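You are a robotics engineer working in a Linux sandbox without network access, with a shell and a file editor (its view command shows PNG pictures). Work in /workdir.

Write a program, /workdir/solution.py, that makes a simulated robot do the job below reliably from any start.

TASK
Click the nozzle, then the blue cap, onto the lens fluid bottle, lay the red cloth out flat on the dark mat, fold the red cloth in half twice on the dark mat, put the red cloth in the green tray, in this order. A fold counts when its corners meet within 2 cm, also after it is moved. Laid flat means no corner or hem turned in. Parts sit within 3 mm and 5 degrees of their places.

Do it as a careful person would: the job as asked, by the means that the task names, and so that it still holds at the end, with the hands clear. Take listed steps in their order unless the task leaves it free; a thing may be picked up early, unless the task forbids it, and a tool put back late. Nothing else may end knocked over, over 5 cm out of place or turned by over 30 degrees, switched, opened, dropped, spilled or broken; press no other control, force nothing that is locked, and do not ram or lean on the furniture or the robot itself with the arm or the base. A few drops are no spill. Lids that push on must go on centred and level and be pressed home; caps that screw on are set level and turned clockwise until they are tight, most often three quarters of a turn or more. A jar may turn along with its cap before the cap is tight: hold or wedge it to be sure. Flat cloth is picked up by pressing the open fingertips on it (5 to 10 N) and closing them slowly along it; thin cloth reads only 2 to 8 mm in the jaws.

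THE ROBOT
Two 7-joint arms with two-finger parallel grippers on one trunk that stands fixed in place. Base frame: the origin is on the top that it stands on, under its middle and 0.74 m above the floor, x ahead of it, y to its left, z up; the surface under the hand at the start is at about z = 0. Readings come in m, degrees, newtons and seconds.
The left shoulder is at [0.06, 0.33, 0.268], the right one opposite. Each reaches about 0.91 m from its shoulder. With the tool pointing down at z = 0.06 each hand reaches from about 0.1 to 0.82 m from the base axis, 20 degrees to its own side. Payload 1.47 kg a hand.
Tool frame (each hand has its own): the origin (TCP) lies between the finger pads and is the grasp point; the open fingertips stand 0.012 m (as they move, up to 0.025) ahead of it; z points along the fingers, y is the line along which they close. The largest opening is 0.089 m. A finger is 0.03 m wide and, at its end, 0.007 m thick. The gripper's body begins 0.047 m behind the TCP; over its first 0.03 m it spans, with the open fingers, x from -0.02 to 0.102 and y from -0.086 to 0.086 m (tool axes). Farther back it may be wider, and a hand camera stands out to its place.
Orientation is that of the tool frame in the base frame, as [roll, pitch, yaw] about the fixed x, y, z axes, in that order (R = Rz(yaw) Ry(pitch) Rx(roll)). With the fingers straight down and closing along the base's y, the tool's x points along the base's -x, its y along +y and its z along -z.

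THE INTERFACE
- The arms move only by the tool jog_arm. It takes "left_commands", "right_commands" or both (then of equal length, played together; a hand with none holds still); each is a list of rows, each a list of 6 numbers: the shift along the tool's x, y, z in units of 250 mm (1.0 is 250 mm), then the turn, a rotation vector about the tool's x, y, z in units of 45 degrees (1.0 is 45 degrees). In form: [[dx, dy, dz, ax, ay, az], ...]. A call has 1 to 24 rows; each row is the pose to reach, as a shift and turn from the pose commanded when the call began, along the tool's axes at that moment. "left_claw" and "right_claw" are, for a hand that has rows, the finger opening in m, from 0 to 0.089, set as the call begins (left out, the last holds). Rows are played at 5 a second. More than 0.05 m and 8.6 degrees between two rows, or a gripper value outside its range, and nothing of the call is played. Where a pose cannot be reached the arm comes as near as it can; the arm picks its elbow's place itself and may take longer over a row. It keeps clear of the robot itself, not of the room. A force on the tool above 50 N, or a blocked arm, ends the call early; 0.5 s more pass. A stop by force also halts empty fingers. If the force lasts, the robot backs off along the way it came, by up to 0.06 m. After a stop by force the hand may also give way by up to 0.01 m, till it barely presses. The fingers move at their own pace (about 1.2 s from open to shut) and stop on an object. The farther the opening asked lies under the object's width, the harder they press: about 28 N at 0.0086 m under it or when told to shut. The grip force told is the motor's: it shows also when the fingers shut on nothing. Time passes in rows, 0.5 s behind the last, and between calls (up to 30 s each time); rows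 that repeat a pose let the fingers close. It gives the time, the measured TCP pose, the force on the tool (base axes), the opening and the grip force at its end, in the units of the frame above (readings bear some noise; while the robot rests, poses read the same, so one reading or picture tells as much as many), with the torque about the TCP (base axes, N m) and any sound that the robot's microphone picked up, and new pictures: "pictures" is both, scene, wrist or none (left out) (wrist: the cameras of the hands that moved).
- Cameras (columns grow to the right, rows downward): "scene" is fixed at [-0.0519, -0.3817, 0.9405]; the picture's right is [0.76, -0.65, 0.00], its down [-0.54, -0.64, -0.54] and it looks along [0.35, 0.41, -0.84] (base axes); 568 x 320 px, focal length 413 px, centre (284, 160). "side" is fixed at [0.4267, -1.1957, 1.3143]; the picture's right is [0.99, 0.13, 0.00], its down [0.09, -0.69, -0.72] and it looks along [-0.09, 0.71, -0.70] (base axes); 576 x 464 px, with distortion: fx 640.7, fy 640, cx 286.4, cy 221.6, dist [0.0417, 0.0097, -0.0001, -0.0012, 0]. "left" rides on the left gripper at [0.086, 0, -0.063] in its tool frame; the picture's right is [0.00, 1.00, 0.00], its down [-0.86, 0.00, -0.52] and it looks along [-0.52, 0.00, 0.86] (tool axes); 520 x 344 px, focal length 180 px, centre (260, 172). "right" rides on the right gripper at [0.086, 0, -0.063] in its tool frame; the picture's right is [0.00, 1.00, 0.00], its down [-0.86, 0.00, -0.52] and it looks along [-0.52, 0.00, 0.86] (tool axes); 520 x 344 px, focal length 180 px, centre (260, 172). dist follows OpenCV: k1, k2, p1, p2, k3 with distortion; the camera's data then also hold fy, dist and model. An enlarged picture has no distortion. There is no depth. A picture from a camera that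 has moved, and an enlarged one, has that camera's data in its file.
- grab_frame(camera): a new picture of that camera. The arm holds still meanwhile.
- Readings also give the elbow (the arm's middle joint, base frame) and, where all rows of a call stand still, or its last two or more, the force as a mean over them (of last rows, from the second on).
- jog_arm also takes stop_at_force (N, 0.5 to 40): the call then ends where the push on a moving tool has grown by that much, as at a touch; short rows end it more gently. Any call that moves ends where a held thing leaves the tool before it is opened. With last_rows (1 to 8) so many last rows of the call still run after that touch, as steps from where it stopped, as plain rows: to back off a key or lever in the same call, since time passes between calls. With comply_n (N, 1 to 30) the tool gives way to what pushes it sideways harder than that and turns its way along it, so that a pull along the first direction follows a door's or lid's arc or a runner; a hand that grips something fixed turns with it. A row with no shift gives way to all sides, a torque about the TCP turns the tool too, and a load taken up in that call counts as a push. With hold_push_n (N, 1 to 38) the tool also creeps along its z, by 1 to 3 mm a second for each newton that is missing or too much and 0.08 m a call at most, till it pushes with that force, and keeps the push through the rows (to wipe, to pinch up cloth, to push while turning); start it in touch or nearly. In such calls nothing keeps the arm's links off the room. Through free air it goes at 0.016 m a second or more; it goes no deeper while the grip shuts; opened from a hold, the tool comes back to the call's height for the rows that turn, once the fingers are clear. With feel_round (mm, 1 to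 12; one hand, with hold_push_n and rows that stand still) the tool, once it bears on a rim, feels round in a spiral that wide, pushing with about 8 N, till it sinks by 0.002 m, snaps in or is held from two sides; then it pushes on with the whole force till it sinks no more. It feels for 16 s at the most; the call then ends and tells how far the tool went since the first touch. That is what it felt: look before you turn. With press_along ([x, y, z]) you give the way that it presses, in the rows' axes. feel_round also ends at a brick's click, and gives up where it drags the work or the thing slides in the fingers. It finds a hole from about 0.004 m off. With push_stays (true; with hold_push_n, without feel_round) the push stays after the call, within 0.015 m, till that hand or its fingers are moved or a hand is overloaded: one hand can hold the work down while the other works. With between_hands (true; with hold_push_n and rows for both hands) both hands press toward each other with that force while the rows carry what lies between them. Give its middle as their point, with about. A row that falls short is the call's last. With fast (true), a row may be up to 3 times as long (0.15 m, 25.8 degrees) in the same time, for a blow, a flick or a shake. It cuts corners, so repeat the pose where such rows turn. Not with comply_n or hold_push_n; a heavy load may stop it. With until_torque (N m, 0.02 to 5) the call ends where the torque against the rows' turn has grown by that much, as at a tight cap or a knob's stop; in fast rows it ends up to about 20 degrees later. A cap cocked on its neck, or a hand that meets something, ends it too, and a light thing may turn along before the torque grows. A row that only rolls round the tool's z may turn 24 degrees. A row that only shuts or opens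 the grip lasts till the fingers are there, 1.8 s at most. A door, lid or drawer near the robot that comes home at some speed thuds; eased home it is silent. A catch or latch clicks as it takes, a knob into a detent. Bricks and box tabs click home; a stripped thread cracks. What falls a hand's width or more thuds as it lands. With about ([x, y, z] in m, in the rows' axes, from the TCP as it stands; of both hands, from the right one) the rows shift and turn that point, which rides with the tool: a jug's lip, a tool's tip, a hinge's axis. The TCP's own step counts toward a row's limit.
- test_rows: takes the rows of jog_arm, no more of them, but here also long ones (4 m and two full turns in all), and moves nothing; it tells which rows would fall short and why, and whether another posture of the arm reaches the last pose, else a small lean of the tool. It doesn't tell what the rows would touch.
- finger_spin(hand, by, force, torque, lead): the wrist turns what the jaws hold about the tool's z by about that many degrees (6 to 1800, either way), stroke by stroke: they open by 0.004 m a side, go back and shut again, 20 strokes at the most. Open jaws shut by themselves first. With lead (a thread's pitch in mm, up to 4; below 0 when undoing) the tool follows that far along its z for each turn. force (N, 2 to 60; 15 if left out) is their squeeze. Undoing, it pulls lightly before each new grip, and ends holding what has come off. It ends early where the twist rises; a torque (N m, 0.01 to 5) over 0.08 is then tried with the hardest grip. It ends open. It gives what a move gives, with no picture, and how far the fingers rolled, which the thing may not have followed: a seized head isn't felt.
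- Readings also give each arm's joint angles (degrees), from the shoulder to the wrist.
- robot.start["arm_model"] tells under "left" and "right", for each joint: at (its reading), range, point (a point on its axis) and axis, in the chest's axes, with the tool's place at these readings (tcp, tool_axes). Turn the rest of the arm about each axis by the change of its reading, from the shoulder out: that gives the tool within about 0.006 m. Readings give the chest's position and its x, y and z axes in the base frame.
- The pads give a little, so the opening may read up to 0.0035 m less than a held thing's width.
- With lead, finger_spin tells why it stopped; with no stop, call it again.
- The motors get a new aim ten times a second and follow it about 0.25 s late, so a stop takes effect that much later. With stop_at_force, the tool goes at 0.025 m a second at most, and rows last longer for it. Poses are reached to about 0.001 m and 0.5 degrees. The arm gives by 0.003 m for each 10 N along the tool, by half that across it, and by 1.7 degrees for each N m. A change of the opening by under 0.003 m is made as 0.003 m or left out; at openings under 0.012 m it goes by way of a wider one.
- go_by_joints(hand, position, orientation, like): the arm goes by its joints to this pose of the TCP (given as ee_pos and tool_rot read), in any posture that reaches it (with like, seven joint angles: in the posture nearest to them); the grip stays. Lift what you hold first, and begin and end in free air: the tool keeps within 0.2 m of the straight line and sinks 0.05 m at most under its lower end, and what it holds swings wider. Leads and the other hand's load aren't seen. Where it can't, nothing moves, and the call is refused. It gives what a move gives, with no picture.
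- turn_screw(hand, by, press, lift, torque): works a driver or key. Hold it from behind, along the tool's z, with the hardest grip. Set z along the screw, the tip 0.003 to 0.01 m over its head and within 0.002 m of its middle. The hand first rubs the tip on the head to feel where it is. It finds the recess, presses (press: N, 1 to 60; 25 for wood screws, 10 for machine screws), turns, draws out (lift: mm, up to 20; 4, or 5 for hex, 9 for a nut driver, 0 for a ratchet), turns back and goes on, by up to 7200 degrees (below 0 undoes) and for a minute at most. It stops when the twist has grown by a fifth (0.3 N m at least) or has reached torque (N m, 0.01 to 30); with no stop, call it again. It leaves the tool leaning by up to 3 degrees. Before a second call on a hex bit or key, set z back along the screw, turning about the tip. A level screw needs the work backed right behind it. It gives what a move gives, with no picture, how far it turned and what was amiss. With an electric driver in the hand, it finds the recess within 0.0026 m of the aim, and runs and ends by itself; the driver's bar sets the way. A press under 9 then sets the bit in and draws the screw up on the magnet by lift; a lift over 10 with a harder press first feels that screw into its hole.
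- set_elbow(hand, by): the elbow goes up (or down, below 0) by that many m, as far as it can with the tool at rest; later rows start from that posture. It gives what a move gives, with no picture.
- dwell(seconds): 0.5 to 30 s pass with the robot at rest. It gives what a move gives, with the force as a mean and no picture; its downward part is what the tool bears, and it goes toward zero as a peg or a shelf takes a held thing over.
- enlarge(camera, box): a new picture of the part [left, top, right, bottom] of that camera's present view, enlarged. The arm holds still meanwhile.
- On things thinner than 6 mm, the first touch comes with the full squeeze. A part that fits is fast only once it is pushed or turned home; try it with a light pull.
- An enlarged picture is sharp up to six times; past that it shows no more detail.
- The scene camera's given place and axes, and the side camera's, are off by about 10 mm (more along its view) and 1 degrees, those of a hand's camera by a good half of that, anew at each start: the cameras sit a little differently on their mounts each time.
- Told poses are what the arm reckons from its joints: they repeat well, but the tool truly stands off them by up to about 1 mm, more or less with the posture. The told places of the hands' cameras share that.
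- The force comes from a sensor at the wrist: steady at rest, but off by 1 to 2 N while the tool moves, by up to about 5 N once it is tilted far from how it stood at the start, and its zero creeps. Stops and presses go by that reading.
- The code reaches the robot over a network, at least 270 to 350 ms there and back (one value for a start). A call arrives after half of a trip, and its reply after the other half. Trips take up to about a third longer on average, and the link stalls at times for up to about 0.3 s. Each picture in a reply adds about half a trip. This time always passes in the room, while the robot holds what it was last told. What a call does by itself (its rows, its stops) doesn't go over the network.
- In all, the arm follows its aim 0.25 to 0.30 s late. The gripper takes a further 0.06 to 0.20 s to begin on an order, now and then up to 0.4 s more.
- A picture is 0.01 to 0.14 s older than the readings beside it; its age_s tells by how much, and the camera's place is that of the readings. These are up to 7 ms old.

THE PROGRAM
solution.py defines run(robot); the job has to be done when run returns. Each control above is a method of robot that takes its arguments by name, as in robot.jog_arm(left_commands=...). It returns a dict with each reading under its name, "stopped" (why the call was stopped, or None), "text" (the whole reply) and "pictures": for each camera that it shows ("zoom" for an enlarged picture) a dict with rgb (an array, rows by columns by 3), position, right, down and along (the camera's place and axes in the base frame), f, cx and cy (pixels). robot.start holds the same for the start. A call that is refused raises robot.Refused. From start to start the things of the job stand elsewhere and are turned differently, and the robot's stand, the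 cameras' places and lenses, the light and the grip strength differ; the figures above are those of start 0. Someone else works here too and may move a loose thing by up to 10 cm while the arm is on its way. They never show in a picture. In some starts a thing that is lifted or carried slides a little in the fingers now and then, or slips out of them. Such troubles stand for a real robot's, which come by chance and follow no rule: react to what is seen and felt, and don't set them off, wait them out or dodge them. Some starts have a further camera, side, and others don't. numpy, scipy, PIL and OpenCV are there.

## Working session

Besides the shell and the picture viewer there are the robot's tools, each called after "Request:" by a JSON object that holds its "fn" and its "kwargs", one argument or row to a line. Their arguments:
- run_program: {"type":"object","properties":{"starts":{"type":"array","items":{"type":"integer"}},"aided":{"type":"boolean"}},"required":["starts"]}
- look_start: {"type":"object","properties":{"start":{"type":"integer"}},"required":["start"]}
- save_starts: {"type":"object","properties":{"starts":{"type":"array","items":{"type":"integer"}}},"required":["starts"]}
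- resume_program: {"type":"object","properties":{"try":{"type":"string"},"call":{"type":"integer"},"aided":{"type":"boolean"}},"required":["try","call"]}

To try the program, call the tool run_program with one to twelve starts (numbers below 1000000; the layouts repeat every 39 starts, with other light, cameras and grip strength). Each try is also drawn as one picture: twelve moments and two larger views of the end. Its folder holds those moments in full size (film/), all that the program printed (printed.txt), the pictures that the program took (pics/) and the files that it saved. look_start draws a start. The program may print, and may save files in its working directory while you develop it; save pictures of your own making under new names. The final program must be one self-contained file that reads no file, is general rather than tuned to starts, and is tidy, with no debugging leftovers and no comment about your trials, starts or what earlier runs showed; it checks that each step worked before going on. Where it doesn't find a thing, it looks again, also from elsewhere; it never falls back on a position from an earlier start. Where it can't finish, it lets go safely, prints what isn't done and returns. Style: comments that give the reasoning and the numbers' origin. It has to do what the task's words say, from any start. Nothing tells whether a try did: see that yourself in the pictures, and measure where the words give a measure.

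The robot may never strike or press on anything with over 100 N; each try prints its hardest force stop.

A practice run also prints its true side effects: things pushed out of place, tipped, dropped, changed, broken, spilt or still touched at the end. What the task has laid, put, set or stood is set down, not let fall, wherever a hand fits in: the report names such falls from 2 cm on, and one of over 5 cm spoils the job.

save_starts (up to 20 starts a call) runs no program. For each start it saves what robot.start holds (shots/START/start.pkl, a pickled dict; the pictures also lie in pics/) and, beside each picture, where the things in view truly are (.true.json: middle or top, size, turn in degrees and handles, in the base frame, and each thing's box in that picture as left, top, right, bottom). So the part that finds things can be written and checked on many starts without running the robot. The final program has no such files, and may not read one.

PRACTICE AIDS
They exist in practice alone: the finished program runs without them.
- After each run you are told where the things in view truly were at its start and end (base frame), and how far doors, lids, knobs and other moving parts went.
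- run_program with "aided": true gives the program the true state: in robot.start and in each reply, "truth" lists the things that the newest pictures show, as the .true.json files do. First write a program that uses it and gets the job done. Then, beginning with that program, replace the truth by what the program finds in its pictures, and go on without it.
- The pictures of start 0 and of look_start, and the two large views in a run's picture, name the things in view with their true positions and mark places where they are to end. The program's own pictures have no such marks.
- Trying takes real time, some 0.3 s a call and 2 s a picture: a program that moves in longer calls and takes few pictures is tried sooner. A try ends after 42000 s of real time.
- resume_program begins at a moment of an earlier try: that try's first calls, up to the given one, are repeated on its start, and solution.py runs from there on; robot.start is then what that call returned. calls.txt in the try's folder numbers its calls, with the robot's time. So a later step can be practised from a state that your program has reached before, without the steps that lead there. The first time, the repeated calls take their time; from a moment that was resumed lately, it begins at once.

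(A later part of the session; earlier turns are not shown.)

```bash
cd /workdir && cat dev/cloth.py; cat tools/dry6.py; cat build.sh
```

```text
# The cloth bends in lengths of about 15 mm. Fingers set this far apart raise a sharp ridge even when
# they stand 7 mm off; from 50 mm a piece may wedge flat across the jaws, and at 34 mm none rises.
RIDGE = 0.043


def midpoint(poses):
    return np.mean([pose.xy for pose in poses.values()], axis=0)


def bearing(poses):
    """Azimuth of the line from the right hand to the left; for one hand, that of the ridge in its jaws."""
    if len(poses) == 1:
        return 45 + wrap(next(iter(poses.values())).yaw - 45, 180)
    return azimuth(poses["left"].xy - poses["right"].xy)


def width(poses):
    return dist(poses["left"].xy, poses["right"].xy)


def carried(poses, middle, z, turn=0.0, wider=0.0):
    """Two hands moved as one body: turned about their middle, which goes to a new place."""
    spin = np.array([heading(turn), left_of(heading(turn))]).T
    offsets = {hand: spin @ (pose.xy - midpoint(poses)) for hand, pose in poses.items()}
    return {hand: Pose(middle + offsets[hand] + unit(offsets[hand]) * wider / 2, z, pose.yaw + turn, spin @ pose.lean)
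            for hand, pose in poses.items()}


def tipped(pose, lean, height):
    """The hand leant further about its fingertips, which go to this height."""
    leant = pose.but(lean=pose.lean + lean)
    p = np.array([*(pose.p + FINGERTIP * pose.R[:, 2])[:2], height]) - FINGERTIP * leant.R[:, 2]
    return leant.but(xy=p, z=p[2])


def upright(poses):
    """The hands stood up straight over their fingertips."""
    return {hand: pose.but(xy=pose.xy + FINGERTIP * pose.R[:2, 2], lean=(0, 0)) for hand, pose in poses.items()}


def swung(grips, middle, height, turn=0.0, tilt=0.0, slope=0.0):
    """Hands that took hold of a ridge on the table, moved as one body by the middle of their fingertips.

    The ridge slopes down toward its right end, tilts back about its level line and turns about the vertical.
    """
    line, pivot = bearing(grips), np.append(midpoint(upright(grips)), 0)
    R = Rotation.from_euler("z", line + turn, degrees=True) * Rotation.from_euler("zyx", [-line, -slope, tilt], degrees=True)
    return {hand: Pose.from_matrix(np.append(middle, height) + R.apply(pose.p - pivot), R.as_matrix() @ pose.R, pose.yaw + turn)
            for hand, pose in grips.items()}


def eased(poses):
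    """The poses, leant as far as the arms need to reach them and to keep clear of each other."""
    poses = {hand: within_reach(hand, pose) for hand, pose in poses.items()}
    if len(poses) < 2:
        return poses
    # It is the wrist of the arm that is stretched out the more that can keep back.
    hand = "right" if arm_radius("right", poses["right"].xy) > arm_radius("left", poses["left"].xy) - 0.15 else "left"
    pose, other = poses[hand], body(OTHER[hand], poses[OTHER[hand]])
    way = heading(arm_azimuth(hand, pose.xy) + (25 if hand == "right" else -10))
    for lean in range(0, 25, 3):
        leant = tipped(pose, way * lean, pose.z + FINGERTIP * pose.R[2, 2])
        if gap(other, body(hand, leant)) > (0.008 if hand == "right" else 0.025):
            break
    return {**poses, hand: leant}


def above(poses):
    """Where hands come to their grips and leave them: high over them, and close hands 6 cm farther apart."""
    if len(poses) == 2:
        return eased(carried(poses, midpoint(poses), CLEAR, wider=np.clip(0.27 - width(poses), 0, 0.06)))
    return {hand: within_reach(hand, pose.but(z=CLEAR)) for hand, pose in poses.items()}


def by_hand(steps):
    """A list of steps, each with a pose for every hand at work, as a list of poses for each hand."""
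    steps = [eased(step) for step in steps]
    return {hand: [step[hand] for step in steps] for hand in steps[0]}


def strain(poses):
    """A small cost for leaning and for wrists far from the middle of their range, in m of room."""
    return sum(np.linalg.norm(pose.lean) / 5000 + abs(pose.yaw - arm_azimuth(hand, pose.xy)) / 100000
               for hand, pose in poses.items())


class ClothWork:
    """What all work on the cloth needs: seeing it, pinching it and letting it go."""

    def __init__(self, bench):
        self.bench, self.room = bench, bench.room
        self.trail = []

    def view(self, tag=""):
        """The cloth's shape, from above and enlarged."""
        bench, mat = self.bench, self.room.mat
        around = self.room.things["cloth"]
        for turn in (20, -25, 70, 0):
            hand = "right" if around[1] < mat.middle[1] - 0.24 else "left"
            yaw = arm_azimuth(hand, around) + (turn if hand == "left" else -turn)
            picture = bench.look(hand, around, 0.42, yaw)
            shape = find_cloth(picture, mat, around, 0.4, 0.002)
            if shape is None:
                around = mat.middle if hand == "right" else mat.middle - (0.1, 0.45)
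                continue
            around = self.room.things["cloth"] = shape.middle
            if shape.whole:
                break
        if shape is None:
            raise Failed("the red cloth is nowhere in sight")
        picture = bench.close_up(hand, picture, at_height(shape.line, 0.002))
        shape = find_cloth(picture, mat, shape.middle, 0.26) or shape
        label(self, shape, picture, hand, tag)  #DEV
        return shape

    def hover(self, poses):
        """Bring the hands over their grips, first the one with the freer way; a hand with none waits aside."""
        bench, over = self.bench, above(poses)

        def room(hand):
            return gap(body(hand, over[hand]), body(OTHER[hand], bench.aim[OTHER[hand]]))

        for hand in HANDS:
            if hand not in poses or (len(poses) == 2 and max(map(room, HANDS)) < 0.08):
                bench.park(hand)
        if not all(bench.go(hand, over[hand]) for hand in sorted(over, key=room, reverse=True)):
            raise Setback("a hand could not get over the cloth")

    def set_on(self, poses, opening, thickness=0.012):
        """Set the fingertips, opened so far, on the cloth."""
        low = {hand: pose.but(z=0.05) for hand, pose in poses.items()}
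        self.bench.move(low, claw=opening, rest=1)
        if self.shortfall(low) > 0.008:
            self.withdraw(poses)
            raise Setback("a hand could not get down to the cloth")
        for hand, pose in poses.items():
            self.bench.touch(hand, pose, thickness)
        self.trail = [{hand: self.bench.aim[hand].but(z=0.05) for hand in HANDS}]

    def shortfall(self, poses):
        return max(dist(self.bench.aim[hand].p, pose.p) for hand, pose in poses.items())

    def carry(self, steps, **options):
        """Take the held cloth through these steps. If the arms can't, it goes back the way it came and is let go."""
        self.bench.move(by_hand(steps), **options)
        off = [self.shortfall(eased(step)) for step in steps]
        if off[-1] < 0.012:
            self.trail += steps
            return
        back = [{hand: step[hand] for hand in steps[0]} for step in self.trail + steps[:int(np.argmin(off))]][::-1]
        self.bench.move(by_hand(back), speed=0.12)
        self.unpinch(list(steps[0]))
        raise Setback("the arms could not go all the way with the cloth")

    def nip(self, poses, opening, push, rows):
        """Set the open fingertips on the cloth, press for so many rows, and shut them; returns the hands that hold it."""
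        self.set_on(poses, opening)
        if rows:
            self.bench.stay(poses, rows, hold_push_n=push)
        self.bench.stay(poses, 2, hold_push_n=push, claw=0.0055)
        return self.shut(poses)

    def pinch(self, poses, layered=False):
        """Pinch up the cloth under each hand; returns the hands that hold it.

        A hand that gets nothing tries once more: wider, firmer and a little farther in. Where the
        cloth lies in layers, a hand tries until it has the top one alone; a firm push favours that.
        """
        held = self.nip(poses, 0.045, 6, 0)
        empty = {hand: pose.but(xy=pose.xy + 0.007 * unit(self.room.things["cloth"] - pose.xy))
                 for hand, pose in poses.items() if hand not in held}
        if empty:
            self.nip(empty, 0.06, 9, 2)
        for _ in range(4 * layered):
            thick = {hand: pose for hand, pose in poses.items() if not self.holds_one_layer(hand)}
            if thick:
                self.let_out(thick, opening=0.049)
                self.nip(thick, 0.045, 12, 3)
        return self.holding(poses)

    def draw_in(self, poses, push, steps=3, start=RIDGE, stop=0.0055):
        """Close the fingers in steps along the cloth, under a push that has built up before."""
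        for opening in np.linspace(start, stop, steps + 1)[1:]:
            self.bench.move({hand: pose.but(z=self.bench.aim[hand].z) for hand, pose in poses.items()},
                            rest=1, hold_push_n=push, claw=opening)

    def shut(self, hands):
        self.bench.stay(hands, claw=0.0)
        self.bench.shift(hands, up=0.02, speed=0.1, rest=1)
        LOG("PINCH", [(h, self.bench.opening(h), self.bench.reading[h + "_grasp_force"]) for h in hands])  #DEV
        return self.holding(hands)

    def holding(self, hands):
        # One layer of cloth reads about 1 mm in the jaws.
        return [hand for hand in hands if self.bench.opening(hand) > 0.0006]

    def holds_one_layer(self, hand):
        return 0.0006 < self.bench.opening(hand) < 1.12 * self.room.ridge

    def let_out(self, hands, way=(0.0, 0.0), opening=0.055):
        """Open under a light push, the rear finger standing still: that draws the ridge out flat again."""
        bench, goals = self.bench, {}
        bench.move({hand: bench.aim[hand].but(z=FINGERTIP + 0.005) for hand in hands}, speed=0.1)
        bench.stay(hands, 2, hold_push_n=5)
        for hand in hands:
            pose = bench.aim[hand]
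            jaws = heading(pose.yaw + 90)
            goals[hand] = pose.but(xy=pose.xy + jaws * 0.45 * opening * np.clip(1.6 * jaws @ way, -1, 1))
        bench.move(goals, speed=0.03, rest=2, claw=opening, hold_push_n=5)

    def unpinch(self, hands, way=(0.0, 0.0)):
        self.let_out(hands, way)
        self.withdraw(hands)

    def withdraw(self, hands):
        self.bench.shift(hands, up=0.04, speed=0.1)
        self.bench.move(above({hand: self.bench.aim[hand] for hand in hands}), claw=OPEN)

    def grip_room(self, poses):
        """The least room that the hands have at these grips and on their way down; a hand with none waits aside."""
        waiting = self.bench.parking
        room = self.room.margin({**waiting, **poses})
        return min(room, self.room.margin({**waiting, **above(poses)}) + 0.005) if room > -0.01 else room

    def path_room(self, steps):
        """The least room that the hands, and the cloth that hangs between them, have along a path."""
        room = []
        for step in steps:
            line = np.linspace(step["left"].xy, step["right"].xy, 12)
            near = np.linalg.norm(line - self.room.things["bottle"], axis=1).min()
            room += [self.room.margin(eased(step)), near - 0.05 if step["left"].z < 0.35 else 1]
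        return min(room)
import sys
exec(open('/workdir/tools/dry.py').read().split("if __name__")[0])
def show(p,grip): return 'm%s c%d f%d t%d l%.2f y%d r%s'%(p.middle.round(2),p.course,p.face,p.tilt,p.lead,[*grip.values()][0].yaw,out[-1].split()[2])
for st in range(39):
    b=Dry(st); fo=Folder(b); out.clear(); t0=time.time(); row=[]
    if len(sys.argv)>1: b.parking['right']=Pose(eval(sys.argv[1]),0.30,0)
    ridge,end=fo.strip_places()[0]
    try:
        grip,p=fo.plan_packet([{'left':astride('left',end,ridge-90)}],fo.next_places()); xy=p.middle+heading(p.course)*0.088; row.append(show(p,grip)+' %.0fs'%(time.time()-t0))
        for h,pl in (('left',fo.places_on_mat()),('right',fo.places_in_tray())):
            grip,q=fo.plan_packet([{h:b.room.off_wall(h,astride(h,xy,azimuth(p.front)+t))} for t in (90,-90)],pl); row.append(show(q,grip).split(']')[1])
    except Setback: row.append('NO')
    print(st,' | '.join(row),'%.0fs'%(time.time()-t0),flush=True)
#!/bin/sh
# ./build.sh rNN  -> dev build;  ./build.sh clean -> final build
cd /workdir; f=""; for p in motion vision space clothsee things bench assemble cloth flatten fold main; do f="$f dev/$p.py"; done
if [ "$1" = clean ]; then cat $f | grep -v '#DEV' | sed -e 's/view(tag=[^)]*)/view()/' -e 's/def view(self, tag="")/def view(self)/' > solution.py; python3 tools/names.py solution.py all
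else for p in devtools aid3 hooks "$@"; do f="$f dev/$p.py"; done; cat $f > solution.py; python3 tools/names.py solution.py; fi
python3 -m py_compile solution.py
```

```bash
cd /workdir && ls runs/091_start38/ && grep -n "92\.\|force on the tool\|out of reach" runs/091_start38/log.txt | cut -c1-330 | head -20; cat dev/devtools.py; cat /tmp/j7.py
```

```text
a_000find0.98.jpg
a_001find1.00.jpg
a_002find0.91.jpg
a_003find0.95.jpg
a_004find0.93.jpg
a_005find0.93.jpg
a_006find1.00.jpg
a_007find0.00.jpg
a_008find1.00.jpg
a_009find0.92.jpg
a_010find0.93.jpg
a_011held0.97.jpg
a_012find0.89.jpg
a_013find0.89.jpg
a_014held0.98.jpg
a_015find0.93.jpg
a_016find0.93.jpg
a_017find0.92.jpg
a_018find1.00.jpg
a_019find1.00.jpg
a_020find1.00.jpg
a_021held1.00.jpg
a_022find0.92.jpg
a_023find0.87.jpg
a_024held1.00.jpg
a_025find0.93.jpg
a_026find0.93.jpg
calls.txt
data.pkl
film
film.png
log.txt
pics
printed.txt
solution.py
v_01flat.jpg
v_02flat.jpg
v_03flat.jpg
v_04flat.jpg
v_05flat.jpg
v_06flat.jpg
v_07flat.jpg
v_08strip.jpg
v_09packet.jpg
v_10packet.jpg
v_11packet.jpg
v_12packet.jpg
v_13packet.jpg
64:  #81 jog_arm t134.5 real107 {'stop_at_force': 3} | r n11 [0.1683, -0.1142, 0.1031] F[0.0, 0.0, 0.0] w0.0268 g27.5 J[54, -38, 11, 171, 9, 46, -6] stopped in row 10 (right hand): the force on the tool changed by as much as was asked; the commanded pose now lies on the row's line, as far along as the tool got
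91:  #110 jog_arm t170.0 real141 {'stop_at_force': 3} | r n11 [0.1686, -0.1156, 0.1038] F[-0.2, -0.2, 0.4] w0.0204 g0.1 J[54, -37, 11, 171, 9, 47, -7] stopped in row 11 (right hand): the force on the tool changed by as much as was asked; the commanded pose now lies on the row's line, as far along as the tool got
124:  #146 jog_arm t215.6 real183 {'stop_at_force': 3} | r n11 [0.1678, -0.1147, 0.1176] F[0.5, 0.0, -0.4] w0.0232 g28.0 J[65, -40, -2, 170, -1, 50, 1] stopped in row 9 (right hand): the force on the tool changed by as much as was asked; the commanded pose now lies on the row's line, as far along as the tool got
153:  #177 jog_arm t252.1 real223 {'stop_at_force': 3} | r n11 [0.1668, -0.1159, 0.1233] F[0.2, 0.1, 0.7] w0.0 g22.0 J[64, -41, -1, 170, -1, 51, 1] stopped in row 11 (right hand): the force on the tool changed by as much as was asked; the commanded pose now lies on the row's line, as far along as the tool got
181:  #204 jog_arm t286.8 real260 {'stop_at_force': 3} | l n9 [0.2763, -0.1773, 0.0259] F[0.2, 0.3, 1.5] w0.0452 g0.0 J[65, 32, 2, 109, -1, 39, 48] stopped in row 7 (left hand): the force on the tool changed by as much as was asked; the commanded pose now lies on the row's line, as far along as the tool got
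182:  #205 jog_arm t289.0 real268 {'stop_at_force': 3} | r n9 [0.4118, -0.2681, 0.0268] F[0.7, 0.1, 1.7] w0.0456 g0.4 J[14, 9, -6, 143, 11, 39, 23] stopped in row 7 (right hand): the force on the tool changed by as much as was asked; the commanded pose now lies on the row's line, as far along as the tool got
188:  #210 jog_arm t307.7 real374 {'stop_at_force': 2} | l n18 [0.2264, 0.3216, 0.3816] F[-0.1, 0.1, -0.6] w0.0028 g28.2 J[58, -67, -19, 132, -19, 113, -33] | r n18 [0.2248, 0.1122, 0.3793] F[0.3, 0.6, 0.3] w0.002 g28.0 J[12, -12, 50, 102, 14, 79, 140] stopped in row 7 (right hand): the force on the tool changed by as much as wa
209:  #229 jog_arm t348.4 real473 {'stop_at_force': 3} | l n9 [0.3718, 0.2582, 0.0248] F[0.0, 0.7, 1.0] w0.0448 g0.4 J[8, -1, 5, 160, 0, 22, 138] stopped in row 7 (left hand): the force on the tool changed by as much as was asked; the commanded pose now lies on the row's line, as far along as the tool got
210:  #230 jog_arm t350.9 real478 {'stop_at_force': 3} | r n10 [0.5603, 0.1497, 0.0246] F[0.5, 0.4, 0.9] w0.0444 g0.5 J[41, 60, 6, 60, -6, 60, 44] stopped in row 8 (right hand): the force on the tool changed by as much as was asked; the commanded pose now lies on the row's line, as far along as the tool got
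216:  #235 jog_arm t363.4 real521 {'stop_at_force': 2} | l n14 [0.5924, 0.3516, 0.3807] F[-0.1, -1.0, -0.3] w0.002 g28.0 J[3, 13, -6, 76, 2, 91, 61] | r n14 [0.5929, 0.0865, 0.3794] F[0.4, 1.9, 0.2] w0.002 g27.8 J[40, 24, -3, 68, 3, 65, 94] stopped in row 8 (left hand): the force on the tool changed by as much as was asked; the 
235:  #252 jog_arm t397.9 real590 {'stop_at_force': 3} | l n9 [0.2916, 0.0857, 0.0268] F[0.1, 0.5, 1.2] w0.0116 g0.1 J[34, 1, 12, 157, -1, 22, -42] stopped in row 7 (left hand): the force on the tool changed by as much as was asked; the commanded pose now lies on the row's line, as far along as the tool got
236:  #253 jog_arm t400.1 real595 {'stop_at_force': 3} | r n9 [0.4753, 0.0881, 0.0259] F[0.6, 0.4, 1.3] w0.012 g0.2 J[42, 38, 3, 99, -3, 43, 47] stopped in row 7 (right hand): the force on the tool changed by as much as was asked; the commanded pose now lies on the row's line, as far along as the tool got
246:FAULTS [(17, 1, 0.02), (17, 3, 0.98)] angles [106. 117.  99.  92.] on mat True rehung 0
252:  #268 jog_arm t430.3 real630 {'stop_at_force': 3} | l n10 [0.2887, 0.3419, 0.0276] F[-1.1, 0.6, 2.5] w0.0124 g0.0 J[-8, -12, 6, 167, 1, 36, 87] stopped in row 7 (left hand): the force on the tool changed by as much as was asked; the commanded pose now lies on the row's line, as far along as the tool got
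253:  #269 jog_arm t432.4 real634 {'stop_at_force': 3} | r n9 [0.4624, 0.3088, 0.0302] F[0.2, 0.2, 1.0] w0.012 g0.1 J[68, 61, -16, 64, 21, 39, -43] stopped in row 6 (right hand): the force on the tool changed by as much as was asked; the commanded pose now lies on the row's line, as far along as the tool got
263:FAULTS [(11, 0, 0.02), (11, 2, 0.98)] angles [105. 109. 100.  92.] on mat True rehung 0
269:  #284 jog_arm t462.4 real668 {'stop_at_force': 3} | r n9 [0.5014, 0.1217, 0.0261] F[0.5, 0.5, 1.5] w0.0116 g0.0 J[48, 45, -4, 86, 3, 49, 42] stopped in row 7 (right hand): the force on the tool changed by as much as was asked; the commanded pose now lies on the row's line, as far along as the tool got
270:  #285 jog_arm t464.8 real673 {'stop_at_force': 3} | l n10 [0.493, 0.3107, 0.0264] F[0.1, 0.7, 1.2] w0.012 g0.1 J[2, 15, 0, 136, -1, 29, 5] stopped in row 8 (left hand): the force on the tool changed by as much as was asked; the commanded pose now lies on the row's line, as far along as the tool got
286:  #300 jog_arm t492.7 real706 {'stop_at_force': 3} | l n10 [0.4625, 0.3391, 0.0262] F[-0.1, 0.6, 0.8] w0.0116 g0.2 J[-1, 11, 0, 143, 0, 26, 89] stopped in row 7 (left hand): the force on the tool changed by as much as was asked; the commanded pose now lies on the row's line, as far along as the tool got
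287:  #301 jog_arm t494.9 real712 {'stop_at_force': 3} | r n10 [0.2677, 0.3348, 0.0286] F[0.2, 0.5, 0.9] w0.0124 g0.1 J[87, 51, -19, 82, 24, 36, 59] stopped in row 7 (right hand): the force on the tool changed by as much as was asked; the commanded pose now lies on the row's line, as far along as the tool got

# ---------------------------------------------------------------- dev only
import time, json, pickle, traceback
np.set_printoptions(precision=4, suppress=True, linewidth=200)
_LOG=open('log.txt','w'); _T0=time.time()
def LOG(*a): print(*a,file=_LOG,flush=True)
def extra(r):
    return ' / '.join(l for l in r['text'].split('\n') if not l.startswith(('time','left_','right_','chest')) and 'joints allow' not in l)
class Spy:
    """wraps robot: logs each call, keeps truth"""
    def __init__(s,robot):
        s._r=robot; s.start=robot.start; s.Refused=robot.Refused; s.truth={}; s.n=0; s._t(robot.start)
    def _t(s,r):
        for t in r.get('truth') or []: s.truth[t['name']]=t
    def __getattr__(s,name):
        f=getattr(s._r,name)
        def g(**kw):
            r=f(**kw); s._t(r); s.n+=1
            if name in ('jog_arm','go_by_joints','dwell','set_elbow'):
                hs=[h for h in HANDS if h+'_commands' in kw or kw.get('hand')==h] or HANDS
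                o={k:v for k,v in kw.items() if not k.endswith('commands') and k not in ('like','orientation','position')}
                LOG(f"  #{s.n} {name} t{r['time']} real{time.time()-_T0:.0f}",o,*[f"| {h[0]} n{len(kw.get(h+'_commands',[]))} {r[h+'_ee_pos']} F{r[h+'_contact_force']} w{r[h+'_grip_width']} g{r[h+'_grasp_force']} J{[round(j) for j in r[h+'_joint angles']]}" for h in hs],extra(r)[:260])
            return r
        return g
def truecloth(a,tag=''):
    a.note(a.robot.grab_frame(camera='scene')) if 'red cloth' not in a.robot.truth or tag!='nopic' else None
    t=a.robot.truth['red cloth']; LOG(tag,'CLOTH',t['own_corners'],'open',t['lies_open'],'top',t['top_z']); return np.array(t['own_corners'])
def project(pic,P):
    d=np.asarray(P,float)-pic['position']; z=d@pic['along']
    return np.stack([pic['cx']+pic['f']*(d@pic['right'])/z, pic['cy']+pic['f']*(d@pic['down'])/z],-1)
def snap(a,cam,P=None,zoom=1,name=None):
    pic=a.note(a.robot.grab_frame(camera=cam))['pictures'][cam]
    if P is not None:
        u,v=project(pic,P); H,W=pic['rgb'].shape[:2]; w,h=W/zoom,H/zoom
        l=np.clip(u-w/2,0,W-w); t=np.clip(v-h/2,0,H-h)
        pic=a.robot.enlarge(camera=cam,box=[int(l),int(t),int(l+w),int(t+h)])['pictures']['zoom']
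    if name: cv2.imwrite(f'v_{name}.png',pic['rgb'][:,:,::-1])
    return pic
def variant(robot):
    return int(abs(robot.start['right_ee_pos'][0]*1e4+robot.start['left_ee_pos'][1]*1e4))
import glob,re,sys
sys.path.insert(0,'/workdir')
exec(open('clean_v2.py').read())
seen=set()
for f in sorted(glob.glob('runs/09[01]_start*/log.txt')):
    run=f.split('/')[1]; T=open(f).read()
    for m in re.finditer(r'PACKET room (\S+) Place\(middle=array\(\[(.*?)\]\), course=(-?\d+), face=(-?\d), tilt=(\d+), floor=0.0,.*?yaw \[(-?\d+)',T):
        if m[4]!='-1': continue
        seg=T[m.end():]; seg=seg[:seg.find('LOOK')]
        L=seg.split('\n'); k=[i for i,l in enumerate(L) if "'left_claw': 0.022" in l]
        if not k: continue
        J=re.search(r'J(\[.*?\])',L[k[0]])[1]; p=eval(re.search(r'n\d+ (\[.*?\])',L[k[0]])[1]); J2=re.search(r'J(\[.*?\])',L[k[0]+1])[1]
        key=(run,m[3],round(int(m[6])/40))
        if key in seen: continue
        seen.add(key); c=int(m[3]); front=heading(c+45); fl=np.array(p[:2])+front*.247*np.sin(np.radians(int(m[5])))
        print(run,'c',c,'tilt',m[5],'gy',m[6],'yaw',c-45,'r %.2f az %.0f'%(arm_radius('left',p),arm_azimuth('left',p)),'flange r %.2f az %.0f'%(arm_radius('left',fl),arm_azimuth('left',fl)),J,J2,'SHORT' if 'out of reach' in seg else '')
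for f in sorted(glob.glob('runs/0[789]*_start*/log.txt')):
    T=open(f).read()
    for m in re.finditer(r'FOLD1 \d+ \[.*?\] (-?\d+)',T):
        seg=T[m.end():]; e=re.search(r'STAGE strip spread (\d+) (\w+).*miss (\S+)',seg)
        if not e: continue
        P=re.findall(r"PINCH \[\('left', ([0-9.]+), ([0-9.]+)\), \('right', ([0-9.]+), ([0-9.]+)",seg[:e.start()])
        if P and (min(float(P[-1][1]),float(P[-1][3]))<20 or max(float(P[-1][0]),float(P[-1][2]))>.0023 or int(e[1])>12): print(f[5:16],m[1],P[-1],e.groups())
```

```bash
cd /workdir && cat tools/dry.py | head -60; cat /tmp/pin3.py; cat dev/hooks.py | head -110
```

```text
import sys,json,glob,time,os,pickle,collections
os.chdir('/tmp'); g={}; exec(open('/workdir/solution.py').read(),g); globals().update(g)
out=[]; g['LOG']=lambda *a:out.append(' '.join(map(str,a)))
for n in ('mark','offsets','sort_corners','keep','peek','lag'): g[n]=lambda *a,**k:None
g['V'].now['bare']=(0.04,0.013,0.004)
class Dry(Bench):
    def __init__(s,start):
        T={}
        for f in glob.glob(f'/workdir/shots/{start%39}/pics/*.true.json'):
            for t in json.load(open(f))['things']: T[t['name']]=t
        r=s.room=Room(); r.mat=Rectangle(T['dark mat']['top'][:2],0,(0.45,0.5)); r.tray=Rectangle(T['green tray']['centre'][:2],T['green tray']['yaw'],(0.222,0.222)); r.things=dict(bottle=np.array(T['lens fluid bottle']['centre'][:2]),cloth=0)
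        s.parking={'left':Pose((0.26,max(0.48,r.mat.middle[1]+0.36)),0.28,10),'right':Pose((0.33,-0.38),0.30,0)}; s.aim=dict(s.parking); s.worst=1; s.reading=collections.defaultdict(float)
    def play(s,paths,claw=None,**o):
        for i in range(0,len(next(iter(paths.values()))),2):
            m=s.room.margin({**s.aim,**{h:p[i] for h,p in paths.items()}})
            if m<s.worst: s.worst=m; s.at={h:(p[i].p.round(2),round(p[i].yaw)) for h,p in paths.items()}
        for h,p in paths.items(): s.aim[h]=p[-1]
        return True
    def go(s,h,p): s.aim[h]=p; return True
    def can_go(s,g): return True
    def touch(s,h,p,t=0): s.aim[h]=p
    def opening(s,h): return 0.003
if __name__=='__main__':
  for f in sorted(glob.glob('/workdir/runs/%s*/data.pkl'%sys.argv[1])):
    st=int(f.split('start')[1].split('/')[0]); row=[]
    for d in pickle.load(open(f,'rb')):
        if 'mid' not in d: continue
        b=Dry(st); sh=find_cloth(Picture(d['pic'],d['mount']),b.room.mat,d['mid'],0.26); C=np.array(d['truth']['own_corners'])
        for t in sh.tips: q=np.linalg.norm(C[:,:2]-t.xy,axis=1); t.k=int(np.argmin(q)) if q.min()<0.011 else None
        b=Dry(st); fl=Flattener(b); fo=Folder(b); out.clear(); V.now['stand']=True; t0=time.time()
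        fo.view=lambda tag:sh
        if d['tag']=='strip': r=('F2' if fo.fold_again(sh,heading(35)) is not None else 'noF2')
        elif d['tag']=='packet': r=('T'+[l for l in out if l.startswith('CARRY')][0][10:] if fo.to_tray(sh,heading(-60)) is not None else 'noT')
        elif d['tag']=='flat':
            it=iter([sh]); fl.view=lambda tag:next(it)
            try: fl.lay_flat(); r='F1' if fo.fold_once(sh) is not None else 'noF1'
            except StopIteration:
                p=[l for l in out if l.startswith(('PAIR','SWEEP','SLIDE'))]; r=('sw'+'x'*(len(p)-1) if p[-1].startswith('SW') else 'SLIDE' if p[-1].startswith('SL') else 'p'+''.join(x[0] for x in p[-1].split()[1:3])+('o' if 'True' in p[-1] else '')) if p else 'fetch'
        else: continue
        if len(row)>15 and r[0] in 'ps': continue
        row.append('%.2f:%s%s%s'%(d['truth']['lies_open'],r,'{%d}'%(time.time()-t0) if time.time()-t0>4 else '','(%d)'%(b.worst*1000) if b.worst<-0.005 else ''))
        if b.worst<-0.008 and len(sys.argv)>2: print('    ',row[-1],b.at)
    print(st,*row)
import glob,re
rows=[]
for f in sorted(glob.glob('runs/0[89]*_start*/log.txt')):
    run=f.split('/')[1]
    if int(run[:3]) not in (80,81,82,83,90,91): continue
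    T=open(f).read()
    for m in re.finditer(r'STAGE strip spread',T):
        seg=T[m.end():]; e=re.search(r'LOOK \d+ flat',seg); seg=seg[:e.start()] if e else seg
        out=[]
        for l in seg.split('\n'):
            if l.startswith('PINCH'):
                p=re.search(r"', ([0-9.]+), ([0-9.]+)",l); out.append('%d%s'%(round(float(p[1])*1e4),'w' if float(p[2])<24 else ''))
            elif l.startswith('ST hung'):
                p=re.search(r'OI +(-?\d+) FB +(-?\d+) +(-?\d+)',l); out.append('(%s|%s,%s)'%p.groups() if p else '()')
            elif l.startswith('STAGE'):
                p=l.split(); out.append(p[1][0].upper()+p[3]+';')
        rows.append(run.replace('start','')+' '+' '.join(out))
print('\n'.join(rows))
# dev hooks (work with and without truth)
class Var:
    def __init__(s): s.rng=np.random.default_rng(0); s.now={}; s.k={}
    def pick(s,name,opts):
        v=opts[int(s.rng.integers(len(opts)))]; s.now[name]=v; LOG('PICK',name,v); return v
    def turn(s,name,opts):
        k=s.k[name]=s.k.get(name,s.seed)+1; s.now[name]=opts[k%len(opts)]; LOG('PICK',name,s.now[name]); OUT.append('<%s>'%'ABCDEFGH'[k%len(opts)]); return s.now[name]
V=Var(); DATA=[]; COUNT=[0]; OUT=[]; ORDER=[None,0,None]; PEEK=[0]; LASTFLAT=[0]
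def spread_of(C): return max(dist(a,b) for a in C for b in C)
def aided(b): return 'red cloth' in b.robot.truth
def skip_assembly(b):
    V.seed=SEEDS.get(variant(b.robot),variant(b.robot)); V.rng=np.random.default_rng(variant(b.robot)); LOG('VARIANT',variant(b.robot))
    if ASSEMBLE or not aided(b): return False
    b.room.things['bottle']=np.array(b.robot.truth['lens fluid bottle']['centre'][:2]); return True
def again(b): return aided(b) and b.reading['time']<AGAIN_UNTIL
def finish(b): pickle.dump(DATA,open('data.pkl','wb')); print(*OUT,'t%.0f'%b.reading['time'])
def result(w,sh,tag):
    if tag=='flat': OUT.append('| flat%d'%(COUNT[0]-LASTFLAT[0])); LOG('STAGE flat'); return
    LASTFLAT[0]=COUNT[0]; ok=sh.is_strip(0) if tag in('strip','again') else sh.is_packet(0); sp=-1
    if aided(w.bench): D=sorted(dist(sh.C[i],sh.C[j]) for i in range(4) for j in range(i)); sp=1000*(D[1] if tag in('strip','again') else D[-1])
    LOG('STAGE',tag,'spread %.0f'%sp,ok,'box',(sh.box*1000).round(1),'miss %.1f'%(1000*sh.missing.max())); OUT.append('%s%.0f%s'%(tag[0].upper(),sp,'' if ok else '!'))
def label(w,sh,pic,hand,tag):
    b=w.bench; COUNT[0]+=1; t=b.robot.truth.get('red cloth') or dict(own_corners=np.zeros((4,3)),lies_open=0,top_z=0); C=np.array(t['own_corners'])
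    for tip in sh.tips:
        d=np.linalg.norm(C[:,:2]-tip.xy,axis=1); tip.k=int(np.argmin(d)) if d.min()<0.011 else None
    LOG('LOOK',COUNT[0],tag,'call',b.robot.n,'t',b.reading['time'],'area %.3f'%(sh.area/SIDE**2),'open',t['lies_open'],'top',t['top_z'],'sides',(sh.sides*1000).round(),'miss',(sh.missing*1000).round(),'d',[round(dist(C[i],C[j])*1000) for i,j in ((0,1),(1,2),(2,3),(3,0),(0,2),(1,3))],[(tp.k,round(tp.angle)) for tp in sh.tips],'hems',(sh.hems*1000).round())
    DATA.append(dict(tag=tag,n=COUNT[0],pic=pic.data,mount=b.mounts[hand],truth=t,mid=sh.middle))
    im=np.ascontiguousarray(np.clip(sh.plan.rgb,0,255).astype(np.uint8)[::-1,:,::-1]); w=V; w.im=im; w.plan=sh.plan; w.name=f'v_{COUNT[0]:02d}{tag}.jpg'; sh.C=C
    for q in C: x,y=sh.plan.cell(q[:2]).astype(int); cv2.circle(im,(x,len(im)-1-y),3,(0,255,255),-1)
    cv2.putText(im,'%.2f'%(t['lies_open'] or sh.area/.296**2),(420,40),0,1.1,(255,255,255),2); cv2.imwrite(w.name,im)
    if tag=='flat' and b.reading['time']>UNTIL: raise Failed('time')
def mark(w,pts,note=''):
    w=V
    for p in pts: x,y=w.plan.cell(p).astype(int); cv2.circle(w.im,(x,len(w.im)-1-y),8,(255,255,0),2)
    cv2.putText(w.im,note,(10,505),0,1.1,(255,255,255),2); cv2.imwrite(w.name,w.im)
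def sort_corners(w,sh,poses):
    if not aided(w.bench): return
    u=heading(bearing(poses)); e=-left_of(u); C=sh.C[:,:2]-midpoint(poses)
    if len(poses)==2: ORDER[0]=ORDER[2]=sorted(range(4),key=lambda k:(C[k]@u<0,C[k]@e<0)); ORDER[1]=1   # frontL backL frontR backR
    else: bottom=(ORDER[2][0],ORDER[2][2]); ORDER[0]=sorted(range(4),key=lambda k:(C[k]@e<0,(k not in bottom)==(C[k]@e>0))); ORDER[1]=2
    LOG('OFF before',ORDER[1],'e',(C[ORDER[0]]@e*1000).round().astype(int).tolist(),'u',(C[ORDER[0]]@u*1000).round().astype(int).tolist())
def offsets(w,tag,way):
    b=w.bench
    if not aided(b): return
    b.note(b.robot.grab_frame(camera='scene')); t=b.robot.truth['red cloth']; C=np.array(t['own_corners'])[ORDER[0]]; P=C[:,:2]-(b.aim['right'].xy if tag[0]=='c' else midpoint(b.aim))
    sp=spread_of(C) if ORDER[1]==2 else max(dist(C[0],C[1]),dist(C[2],C[3]))
    LOG('OFF',tag,ORDER[1],'e',(P@way*1000).round().astype(int).tolist(),'u',(P@left_of(way)*1000).round().astype(int).tolist(),'z',(C[:,2]*1000).round().astype(int).tolist(),'top',t['top_z'],'spread',round(sp*1000))
def peek(w,tag,hand='right'):
    b=w.bench
    if not aided(b): return
    pic=b.picture(hand); pose=b.measured(hand)
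    box=pose.p+np.array(list(itertools.product((0.015,),(-0.055,0.055),(-0.012,0.075))))@pose.R.T
    z=b.close_up(hand,pic,box,0); PEEK[0]+=1; cv2.imwrite(f'p_{PEEK[0]:03d}_{tag}.jpg',z.rgb[:,:,::-1])
    DATA.append(dict(tag='peek_'+tag,n=PEEK[0],pic=z.data,mount=b.mounts[hand],truth=b.robot.truth['red cloth'],pose=(pose.p,pose.R)))
SEEDS={}; ASSEMBLE=False; AGAIN_UNTIL=0; UNTIL=1e9

LAYS={'A':((0.235,0.165,0),(0.225,0.135,0),(0.16,0.115,0),(0.065,0.03,1),(0.022,0.003,1)),
      'B':((0.235,0.165,1),(0.225,0.13,1),(0.16,0.11,1),(0.065,0.03,1),(0.022,0.003,1)),
      'C':((0.235,0.165,1.6),(0.225,0.125,1.6),(0.16,0.105,1.6),(0.065,0.03,1.35),(0.022,0.003,1)),
      'D':((0.26,0.165,1),(0.25,0.128,1),(0.15,0.118,1),(0.065,0.03,1),(0.022,0.003,1)),
      'E':((0.235,0.165,0),(0.225,0.135,0),(0.16,0.12,0),(0.145,0.11,1.6),(0.065,0.03,1.35),(0.022,0.003,1))}
TRIALS=''; V.now['lay']='B'
def lay_variant(th):
    L=LAYS['A' if th<0.01 else V.now['lay']]; return [(a,h+th*(k>=len(L)-2),t) for k,(a,h,t) in enumerate(L)]
def trial_lays(fo,poses,ridge,end,th,tilt,hang0):
    b=fo.bench
    if not (TRIALS and aided(b) and ORDER[1]==2): return hang0
    way=heading(ridge-90); keep=V.now['lay']; fo.carry(hang0,speed=0.1,turn=25,rest=2); k=V.seed%len(TRIALS)
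    for name in TRIALS[k:]+TRIALS[:k]:
        V.now['lay']=name; hang,lay,brush=fo.fold_path(poses,ridge,end,th,tilt); room=fo.path_room(lay)
        if room<0 or not b.can_go(by_hand(lay)): LOG('LAY',name,'no room %.3f'%room); continue
        fo.carry(lay[:1],speed=0.1,turn=25,rest=3); offsets(fo,'h'+name,way); fo.carry(lay[1:],speed=0.12,turn=30,rest=1); offsets(fo,'l'+name,way)
        fo.carry([carried(hang[-1],end-way*0.05,0.11),carried(hang[-1],end-way*0.08,0.20),hang[-1]],speed=0.12,turn=30,rest=2)
    V.now['lay']=keep; return hang0[-1:]
def probe_data(fo,shape,depths):
    b=fo.bench
    for corner in fo.loose:
        d=unit(corner-shape.middle); k=int(np.argmin(np.linalg.norm(shape.corners-corner,axis=1)))
        e,u=unit(shape.corners[k]-shape.corners[k-1]),unit(shape.corners[k]-shape.corners[(k+1)%4]); d=unit(e+u)
        near=shape.line[np.linalg.norm(shape.line-corner,axis=1)<0.06]; tip=np.linalg.solve(np.array([e,u]),[(near@e).max(),(near@u).max()])
        C=sorted(shape.C,key=lambda q:dist(q[:2],tip))[:4//len(fo.loose)]
        opts=[]
        for hand,flip in itertools.product(HANDS,(90,-90)):
            P=[by_fingertips(hand,tip-d*(c/1414-0.007),azimuth(d)+flip) for c in depths]
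            opts.append((min(min(fo.grip_room({hand:p}) for p in P),0.01)-10*strain({hand:P[0]}),hand,P))
        room,hand,P=max(opts,key=lambda o:o[0])
        if room<-0.003: LOG('PROBE no room'); continue
        fo.hover({hand:P[0]}); b.move({hand:P[0].but(z=0.045)},claw=0.0,rest=3); out=[]
        for c,p in zip(depths,P):
            b.move({hand:p.but(z=0.04)},speed=0.08,rest=1); b.touch(hand,p); r=[c]
            for F in (0,3,8):
                b.stay([hand],4,**(dict(hold_push_n=F) if F else {})); r+=[float(round(b.measured(hand).z*1000,1)),float(round(b.force(hand)[2],1))]
            out.append(tuple(r)); b.shift([hand],up=0.016,speed=0.08)
        LOG('PROBE',hand,'lean',P[0].lean.round(),'in',[(round(1000*(tip-q[:2])@e),round(1000*(tip-q[:2])@u)) for q in C],'z',out); fo.withdraw([hand])
def redo(b): return False
def corners(b): b.note(b.robot.grab_frame(camera='scene')); return np.array(b.robot.truth['red cloth']['own_corners'])[ORDER[0]]
RELAYS=2; FORCE=False
def lag(fo,grip,tag,line):
    b=fo.bench; hand,=grip
    if not aided(b): return
    C=corners(b); D=(C-C.mean(axis=0))*1000; f=lambda v:' '.join('%3.0f'%x for x in v); u=D[:,:2]@heading(line); tip=b.aim[hand].p+FINGERTIP*b.aim[hand].R[:,2]; o=1000*(C.mean(axis=0)-tip)
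    LOG('ST %-6s way %s | u %s | z %s | OI %3.0f FB %3.0f %3.0f | ptp %2.0f spread %2.0f | at %3.0f %3.0f w %.0f'%(tag,f(D[:,:2]@heading(line-90)),f(u),f(D[:,2]),u[0]+u[3],u[1]-u[2],u[0]-u[3],np.ptp(u),1000*spread_of(C),o[:2]@heading(line),o[2],b.opening(hand)*1e4))
def trials(fo,shape): return shape
```

```bash
cd /workdir && cat runs/091_start38/printed.txt | tail -5; grep -n "out of reach\|above 50\|blocked" runs/091_start38/log.txt | cut -c1-60; awk '/PACKET room/{c++} c>=1' runs/091_start38/log.txt | grep -v "^ST\|^OFF" | grep -B12 -A8 -m1 "go_by_joints.*stopped" | cut -c1-380
```

```text
| flat7 S3 P15! P21! P18! P17! T16! t831
363:  #369 jog_arm t628.5 real1147 {} | l n6 [0.252, 0.1273,
364:  #370 jog_arm t629.7 real1148 {} | l n5 [0.2565, 0.1252
366:  #372 jog_arm t631.8 real1150 {'left_claw': 0.089} | l 
  #360 jog_arm t600.7 real1026 {'hold_push_n': 5, 'left_claw': 0.018} | l n2 [0.428, 0.1951, 0.0265] F[0.2, 0.3, 3.5] w0.0164 g0.3 J[4, 10, 15, 145, -6, 26, 61] 
  #361 jog_arm t602.0 real1033 {'hold_push_n': 5, 'left_claw': 0.0055} | l n2 [0.428, 0.1949, 0.026] F[-0.6, -0.2, 3.9] w0.0032 g12.7 J[4, 10, 15, 145, -6, 25, 60] 
  #362 jog_arm t608.0 real1064 {'left_claw': 0.0} | l n1 [0.428, 0.1949, 0.026] F[-0.5, -0.1, 3.9] w0.0032 g12.6 J[4, 10, 15, 145, -6, 25, 60] 
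  #363 jog_arm t609.4 real1071 {} | l n2 [0.4267, 0.1951, 0.0435] F[-0.4, 0.6, -0.1] w0.0032 g12.0 J[4, 6, 16, 145, -3, 29, 59] 
PINCH [('left', 0.0032, 12.0)]
  #364 jog_arm t615.0 real1095 {} | l n24 [0.4548, 0.071, 0.2414] F[0.2, 0.3, -0.3] w0.0032 g12.7 J[24, 2, 27, 118, -44, 72, 116] 
  #365 jog_arm t617.9 real1106 {} | l n10 [0.4954, -0.0422, 0.2408] F[0.1, 0.6, -0.5] w0.0032 g12.4 J[37, 32, 26, 80, -49, 93, 124] 
  #367 jog_arm t625.5 real1140 {} | l n22 [0.2616, 0.1295, 0.0346] F[0.4, 0.3, -0.4] w0.0032 g12.0 J[173, 49, -74, 170, 62, 16, 138] 
  #368 jog_arm t627.2 real1145 {'left_claw': 0.022} | l n2 [0.2617, 0.1295, 0.0347] F[0.4, 0.3, -0.4] w0.0224 g0.1 J[173, 49, -74, 170, 62, 16, 137] 
  #369 jog_arm t628.5 real1147 {} | l n6 [0.252, 0.1273, 0.0342] F[0.7, 0.5, -0.1] w0.0224 g0.1 J[175, 42, -79, 173, 41, 11, 155] left hand out of reach, approached as far as the arm can: row 2 (row 2: joint 1 at its end (1 is at the shoulder); short by 0.013 m and 0.0 degrees)
  #370 jog_arm t629.7 real1148 {} | l n5 [0.2565, 0.1252, 0.0383] F[0.3, 0.5, -0.4] w0.0224 g0.1 J[175, 42, -81, 172, 44, 13, 149] left hand out of reach, approached as far as the arm can: row 1 (row 1: joint 1 at its end (1 is at the shoulder); short by 0.034 m and 6.0 degrees)
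  #372 jog_arm t631.8 real1150 {'left_claw': 0.089} | l n4 [0.2561, 0.1253, 0.0388] F[0.5, 0.6, -0.3] w0.0888 g0.1 J[176, 42, -81, 173, 44, 13, 149] left hand out of reach, approached as far as the arm can: row 1 (row 1: joint 1 at its end (1 is at the shoulder); short by 0.04 m and 0.0 degrees)
  #373 go_by_joints t634.0 real1152 {'hand': 'left'} | l n0 [0.2152, 0.0897, 0.0139] F[1.0, 2.2, 9.7] w0.0872 g0.1 J[161, 30, -80, 159, 17, 30, 130] stops so far: 1, the hardest at 92 N / stopped (left hand): the force on the tool passed its limit at 92 N (the readings are from after the stop); the commanded pose is now the measured one
  #375 jog_arm t636.9 real1154 {'left_claw': 0.089} | l n5 [0.2125, 0.0919, 0.1976] F[0.3, 0.5, -0.4] w0.0888 g0.1 J[173, 80, -116, 147, 41, 84, 90] stops so far: 1, the hardest at 92 N
  #376 go_by_joints t641.8 real1156 {'hand': 'left'} | l n0 [0.3213, 0.1538, 0.3376] F[-0.1, 0.9, -0.2] w0.0888 g0.1 J[27, -43, 0, 139, 10, 72, -39] stops so far: 1, the hardest at 92 N
LOOK 9 packet call 378 t 641.8 area 0.274 open 0.26 top 0.017 sides [150. 147. 153. 154.] miss [1. 1. 2. 8.] d [11, 7, 12, 5, 15, 10] [(1, 123), (0, 115), (None, 91), (None, 87), (None, 89)] hems [149. 147. 151. 145.]
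PACKET room 0.021 Place(middle=array([0.3478, 0.0812]), course=145, face=-1, tilt=35, floor=0.0, lead=0) yaw [-84] tray 0
  #379 go_by_joints t644.7 real1159 {'hand': 'left'} | l n0 [0.259, 0.1274, 0.1996] F[0.0, 0.6, -0.3] w0.0888 g0.1 J[54, -42, -2, 159, -12, 58, -26] stops so far: 1, the hardest at 92 N
  #380 jog_arm t646.6 real1160 {'left_claw': 0.03} | l n5 [0.2588, 0.1273, 0.0501] F[-0.1, 0.6, -0.1] w0.03 g0.1 J[46, -16, 1, 170, -22, 21, -17] stops so far: 1, the hardest at 92 N
  #381 jog_arm t648.7 real1162 {'stop_at_force': 3} | l n9 [0.2587, 0.1264, 0.0279] F[-0.2, 1.0, 0.8] w0.0304 g0.0 J[42, -9, 4, 170, -29, 15, -11] stops so far: 1, the hardest at 92 N / stopped in row 7 (left hand): the force on the tool changed by as much as was asked; the commanded pose now lies on the row's line, as far along as the tool got
  #382 jog_arm t650.0 real1165 {'hold_push_n': 4} | l n2 [0.2591, 0.1265, 0.0278] F[-3.0, 2.1, 8.7] w0.0308 g1.0 J[42, -9, 4, 170, -28, 15, -12] stops so far: 1, the hardest at 92 N
```

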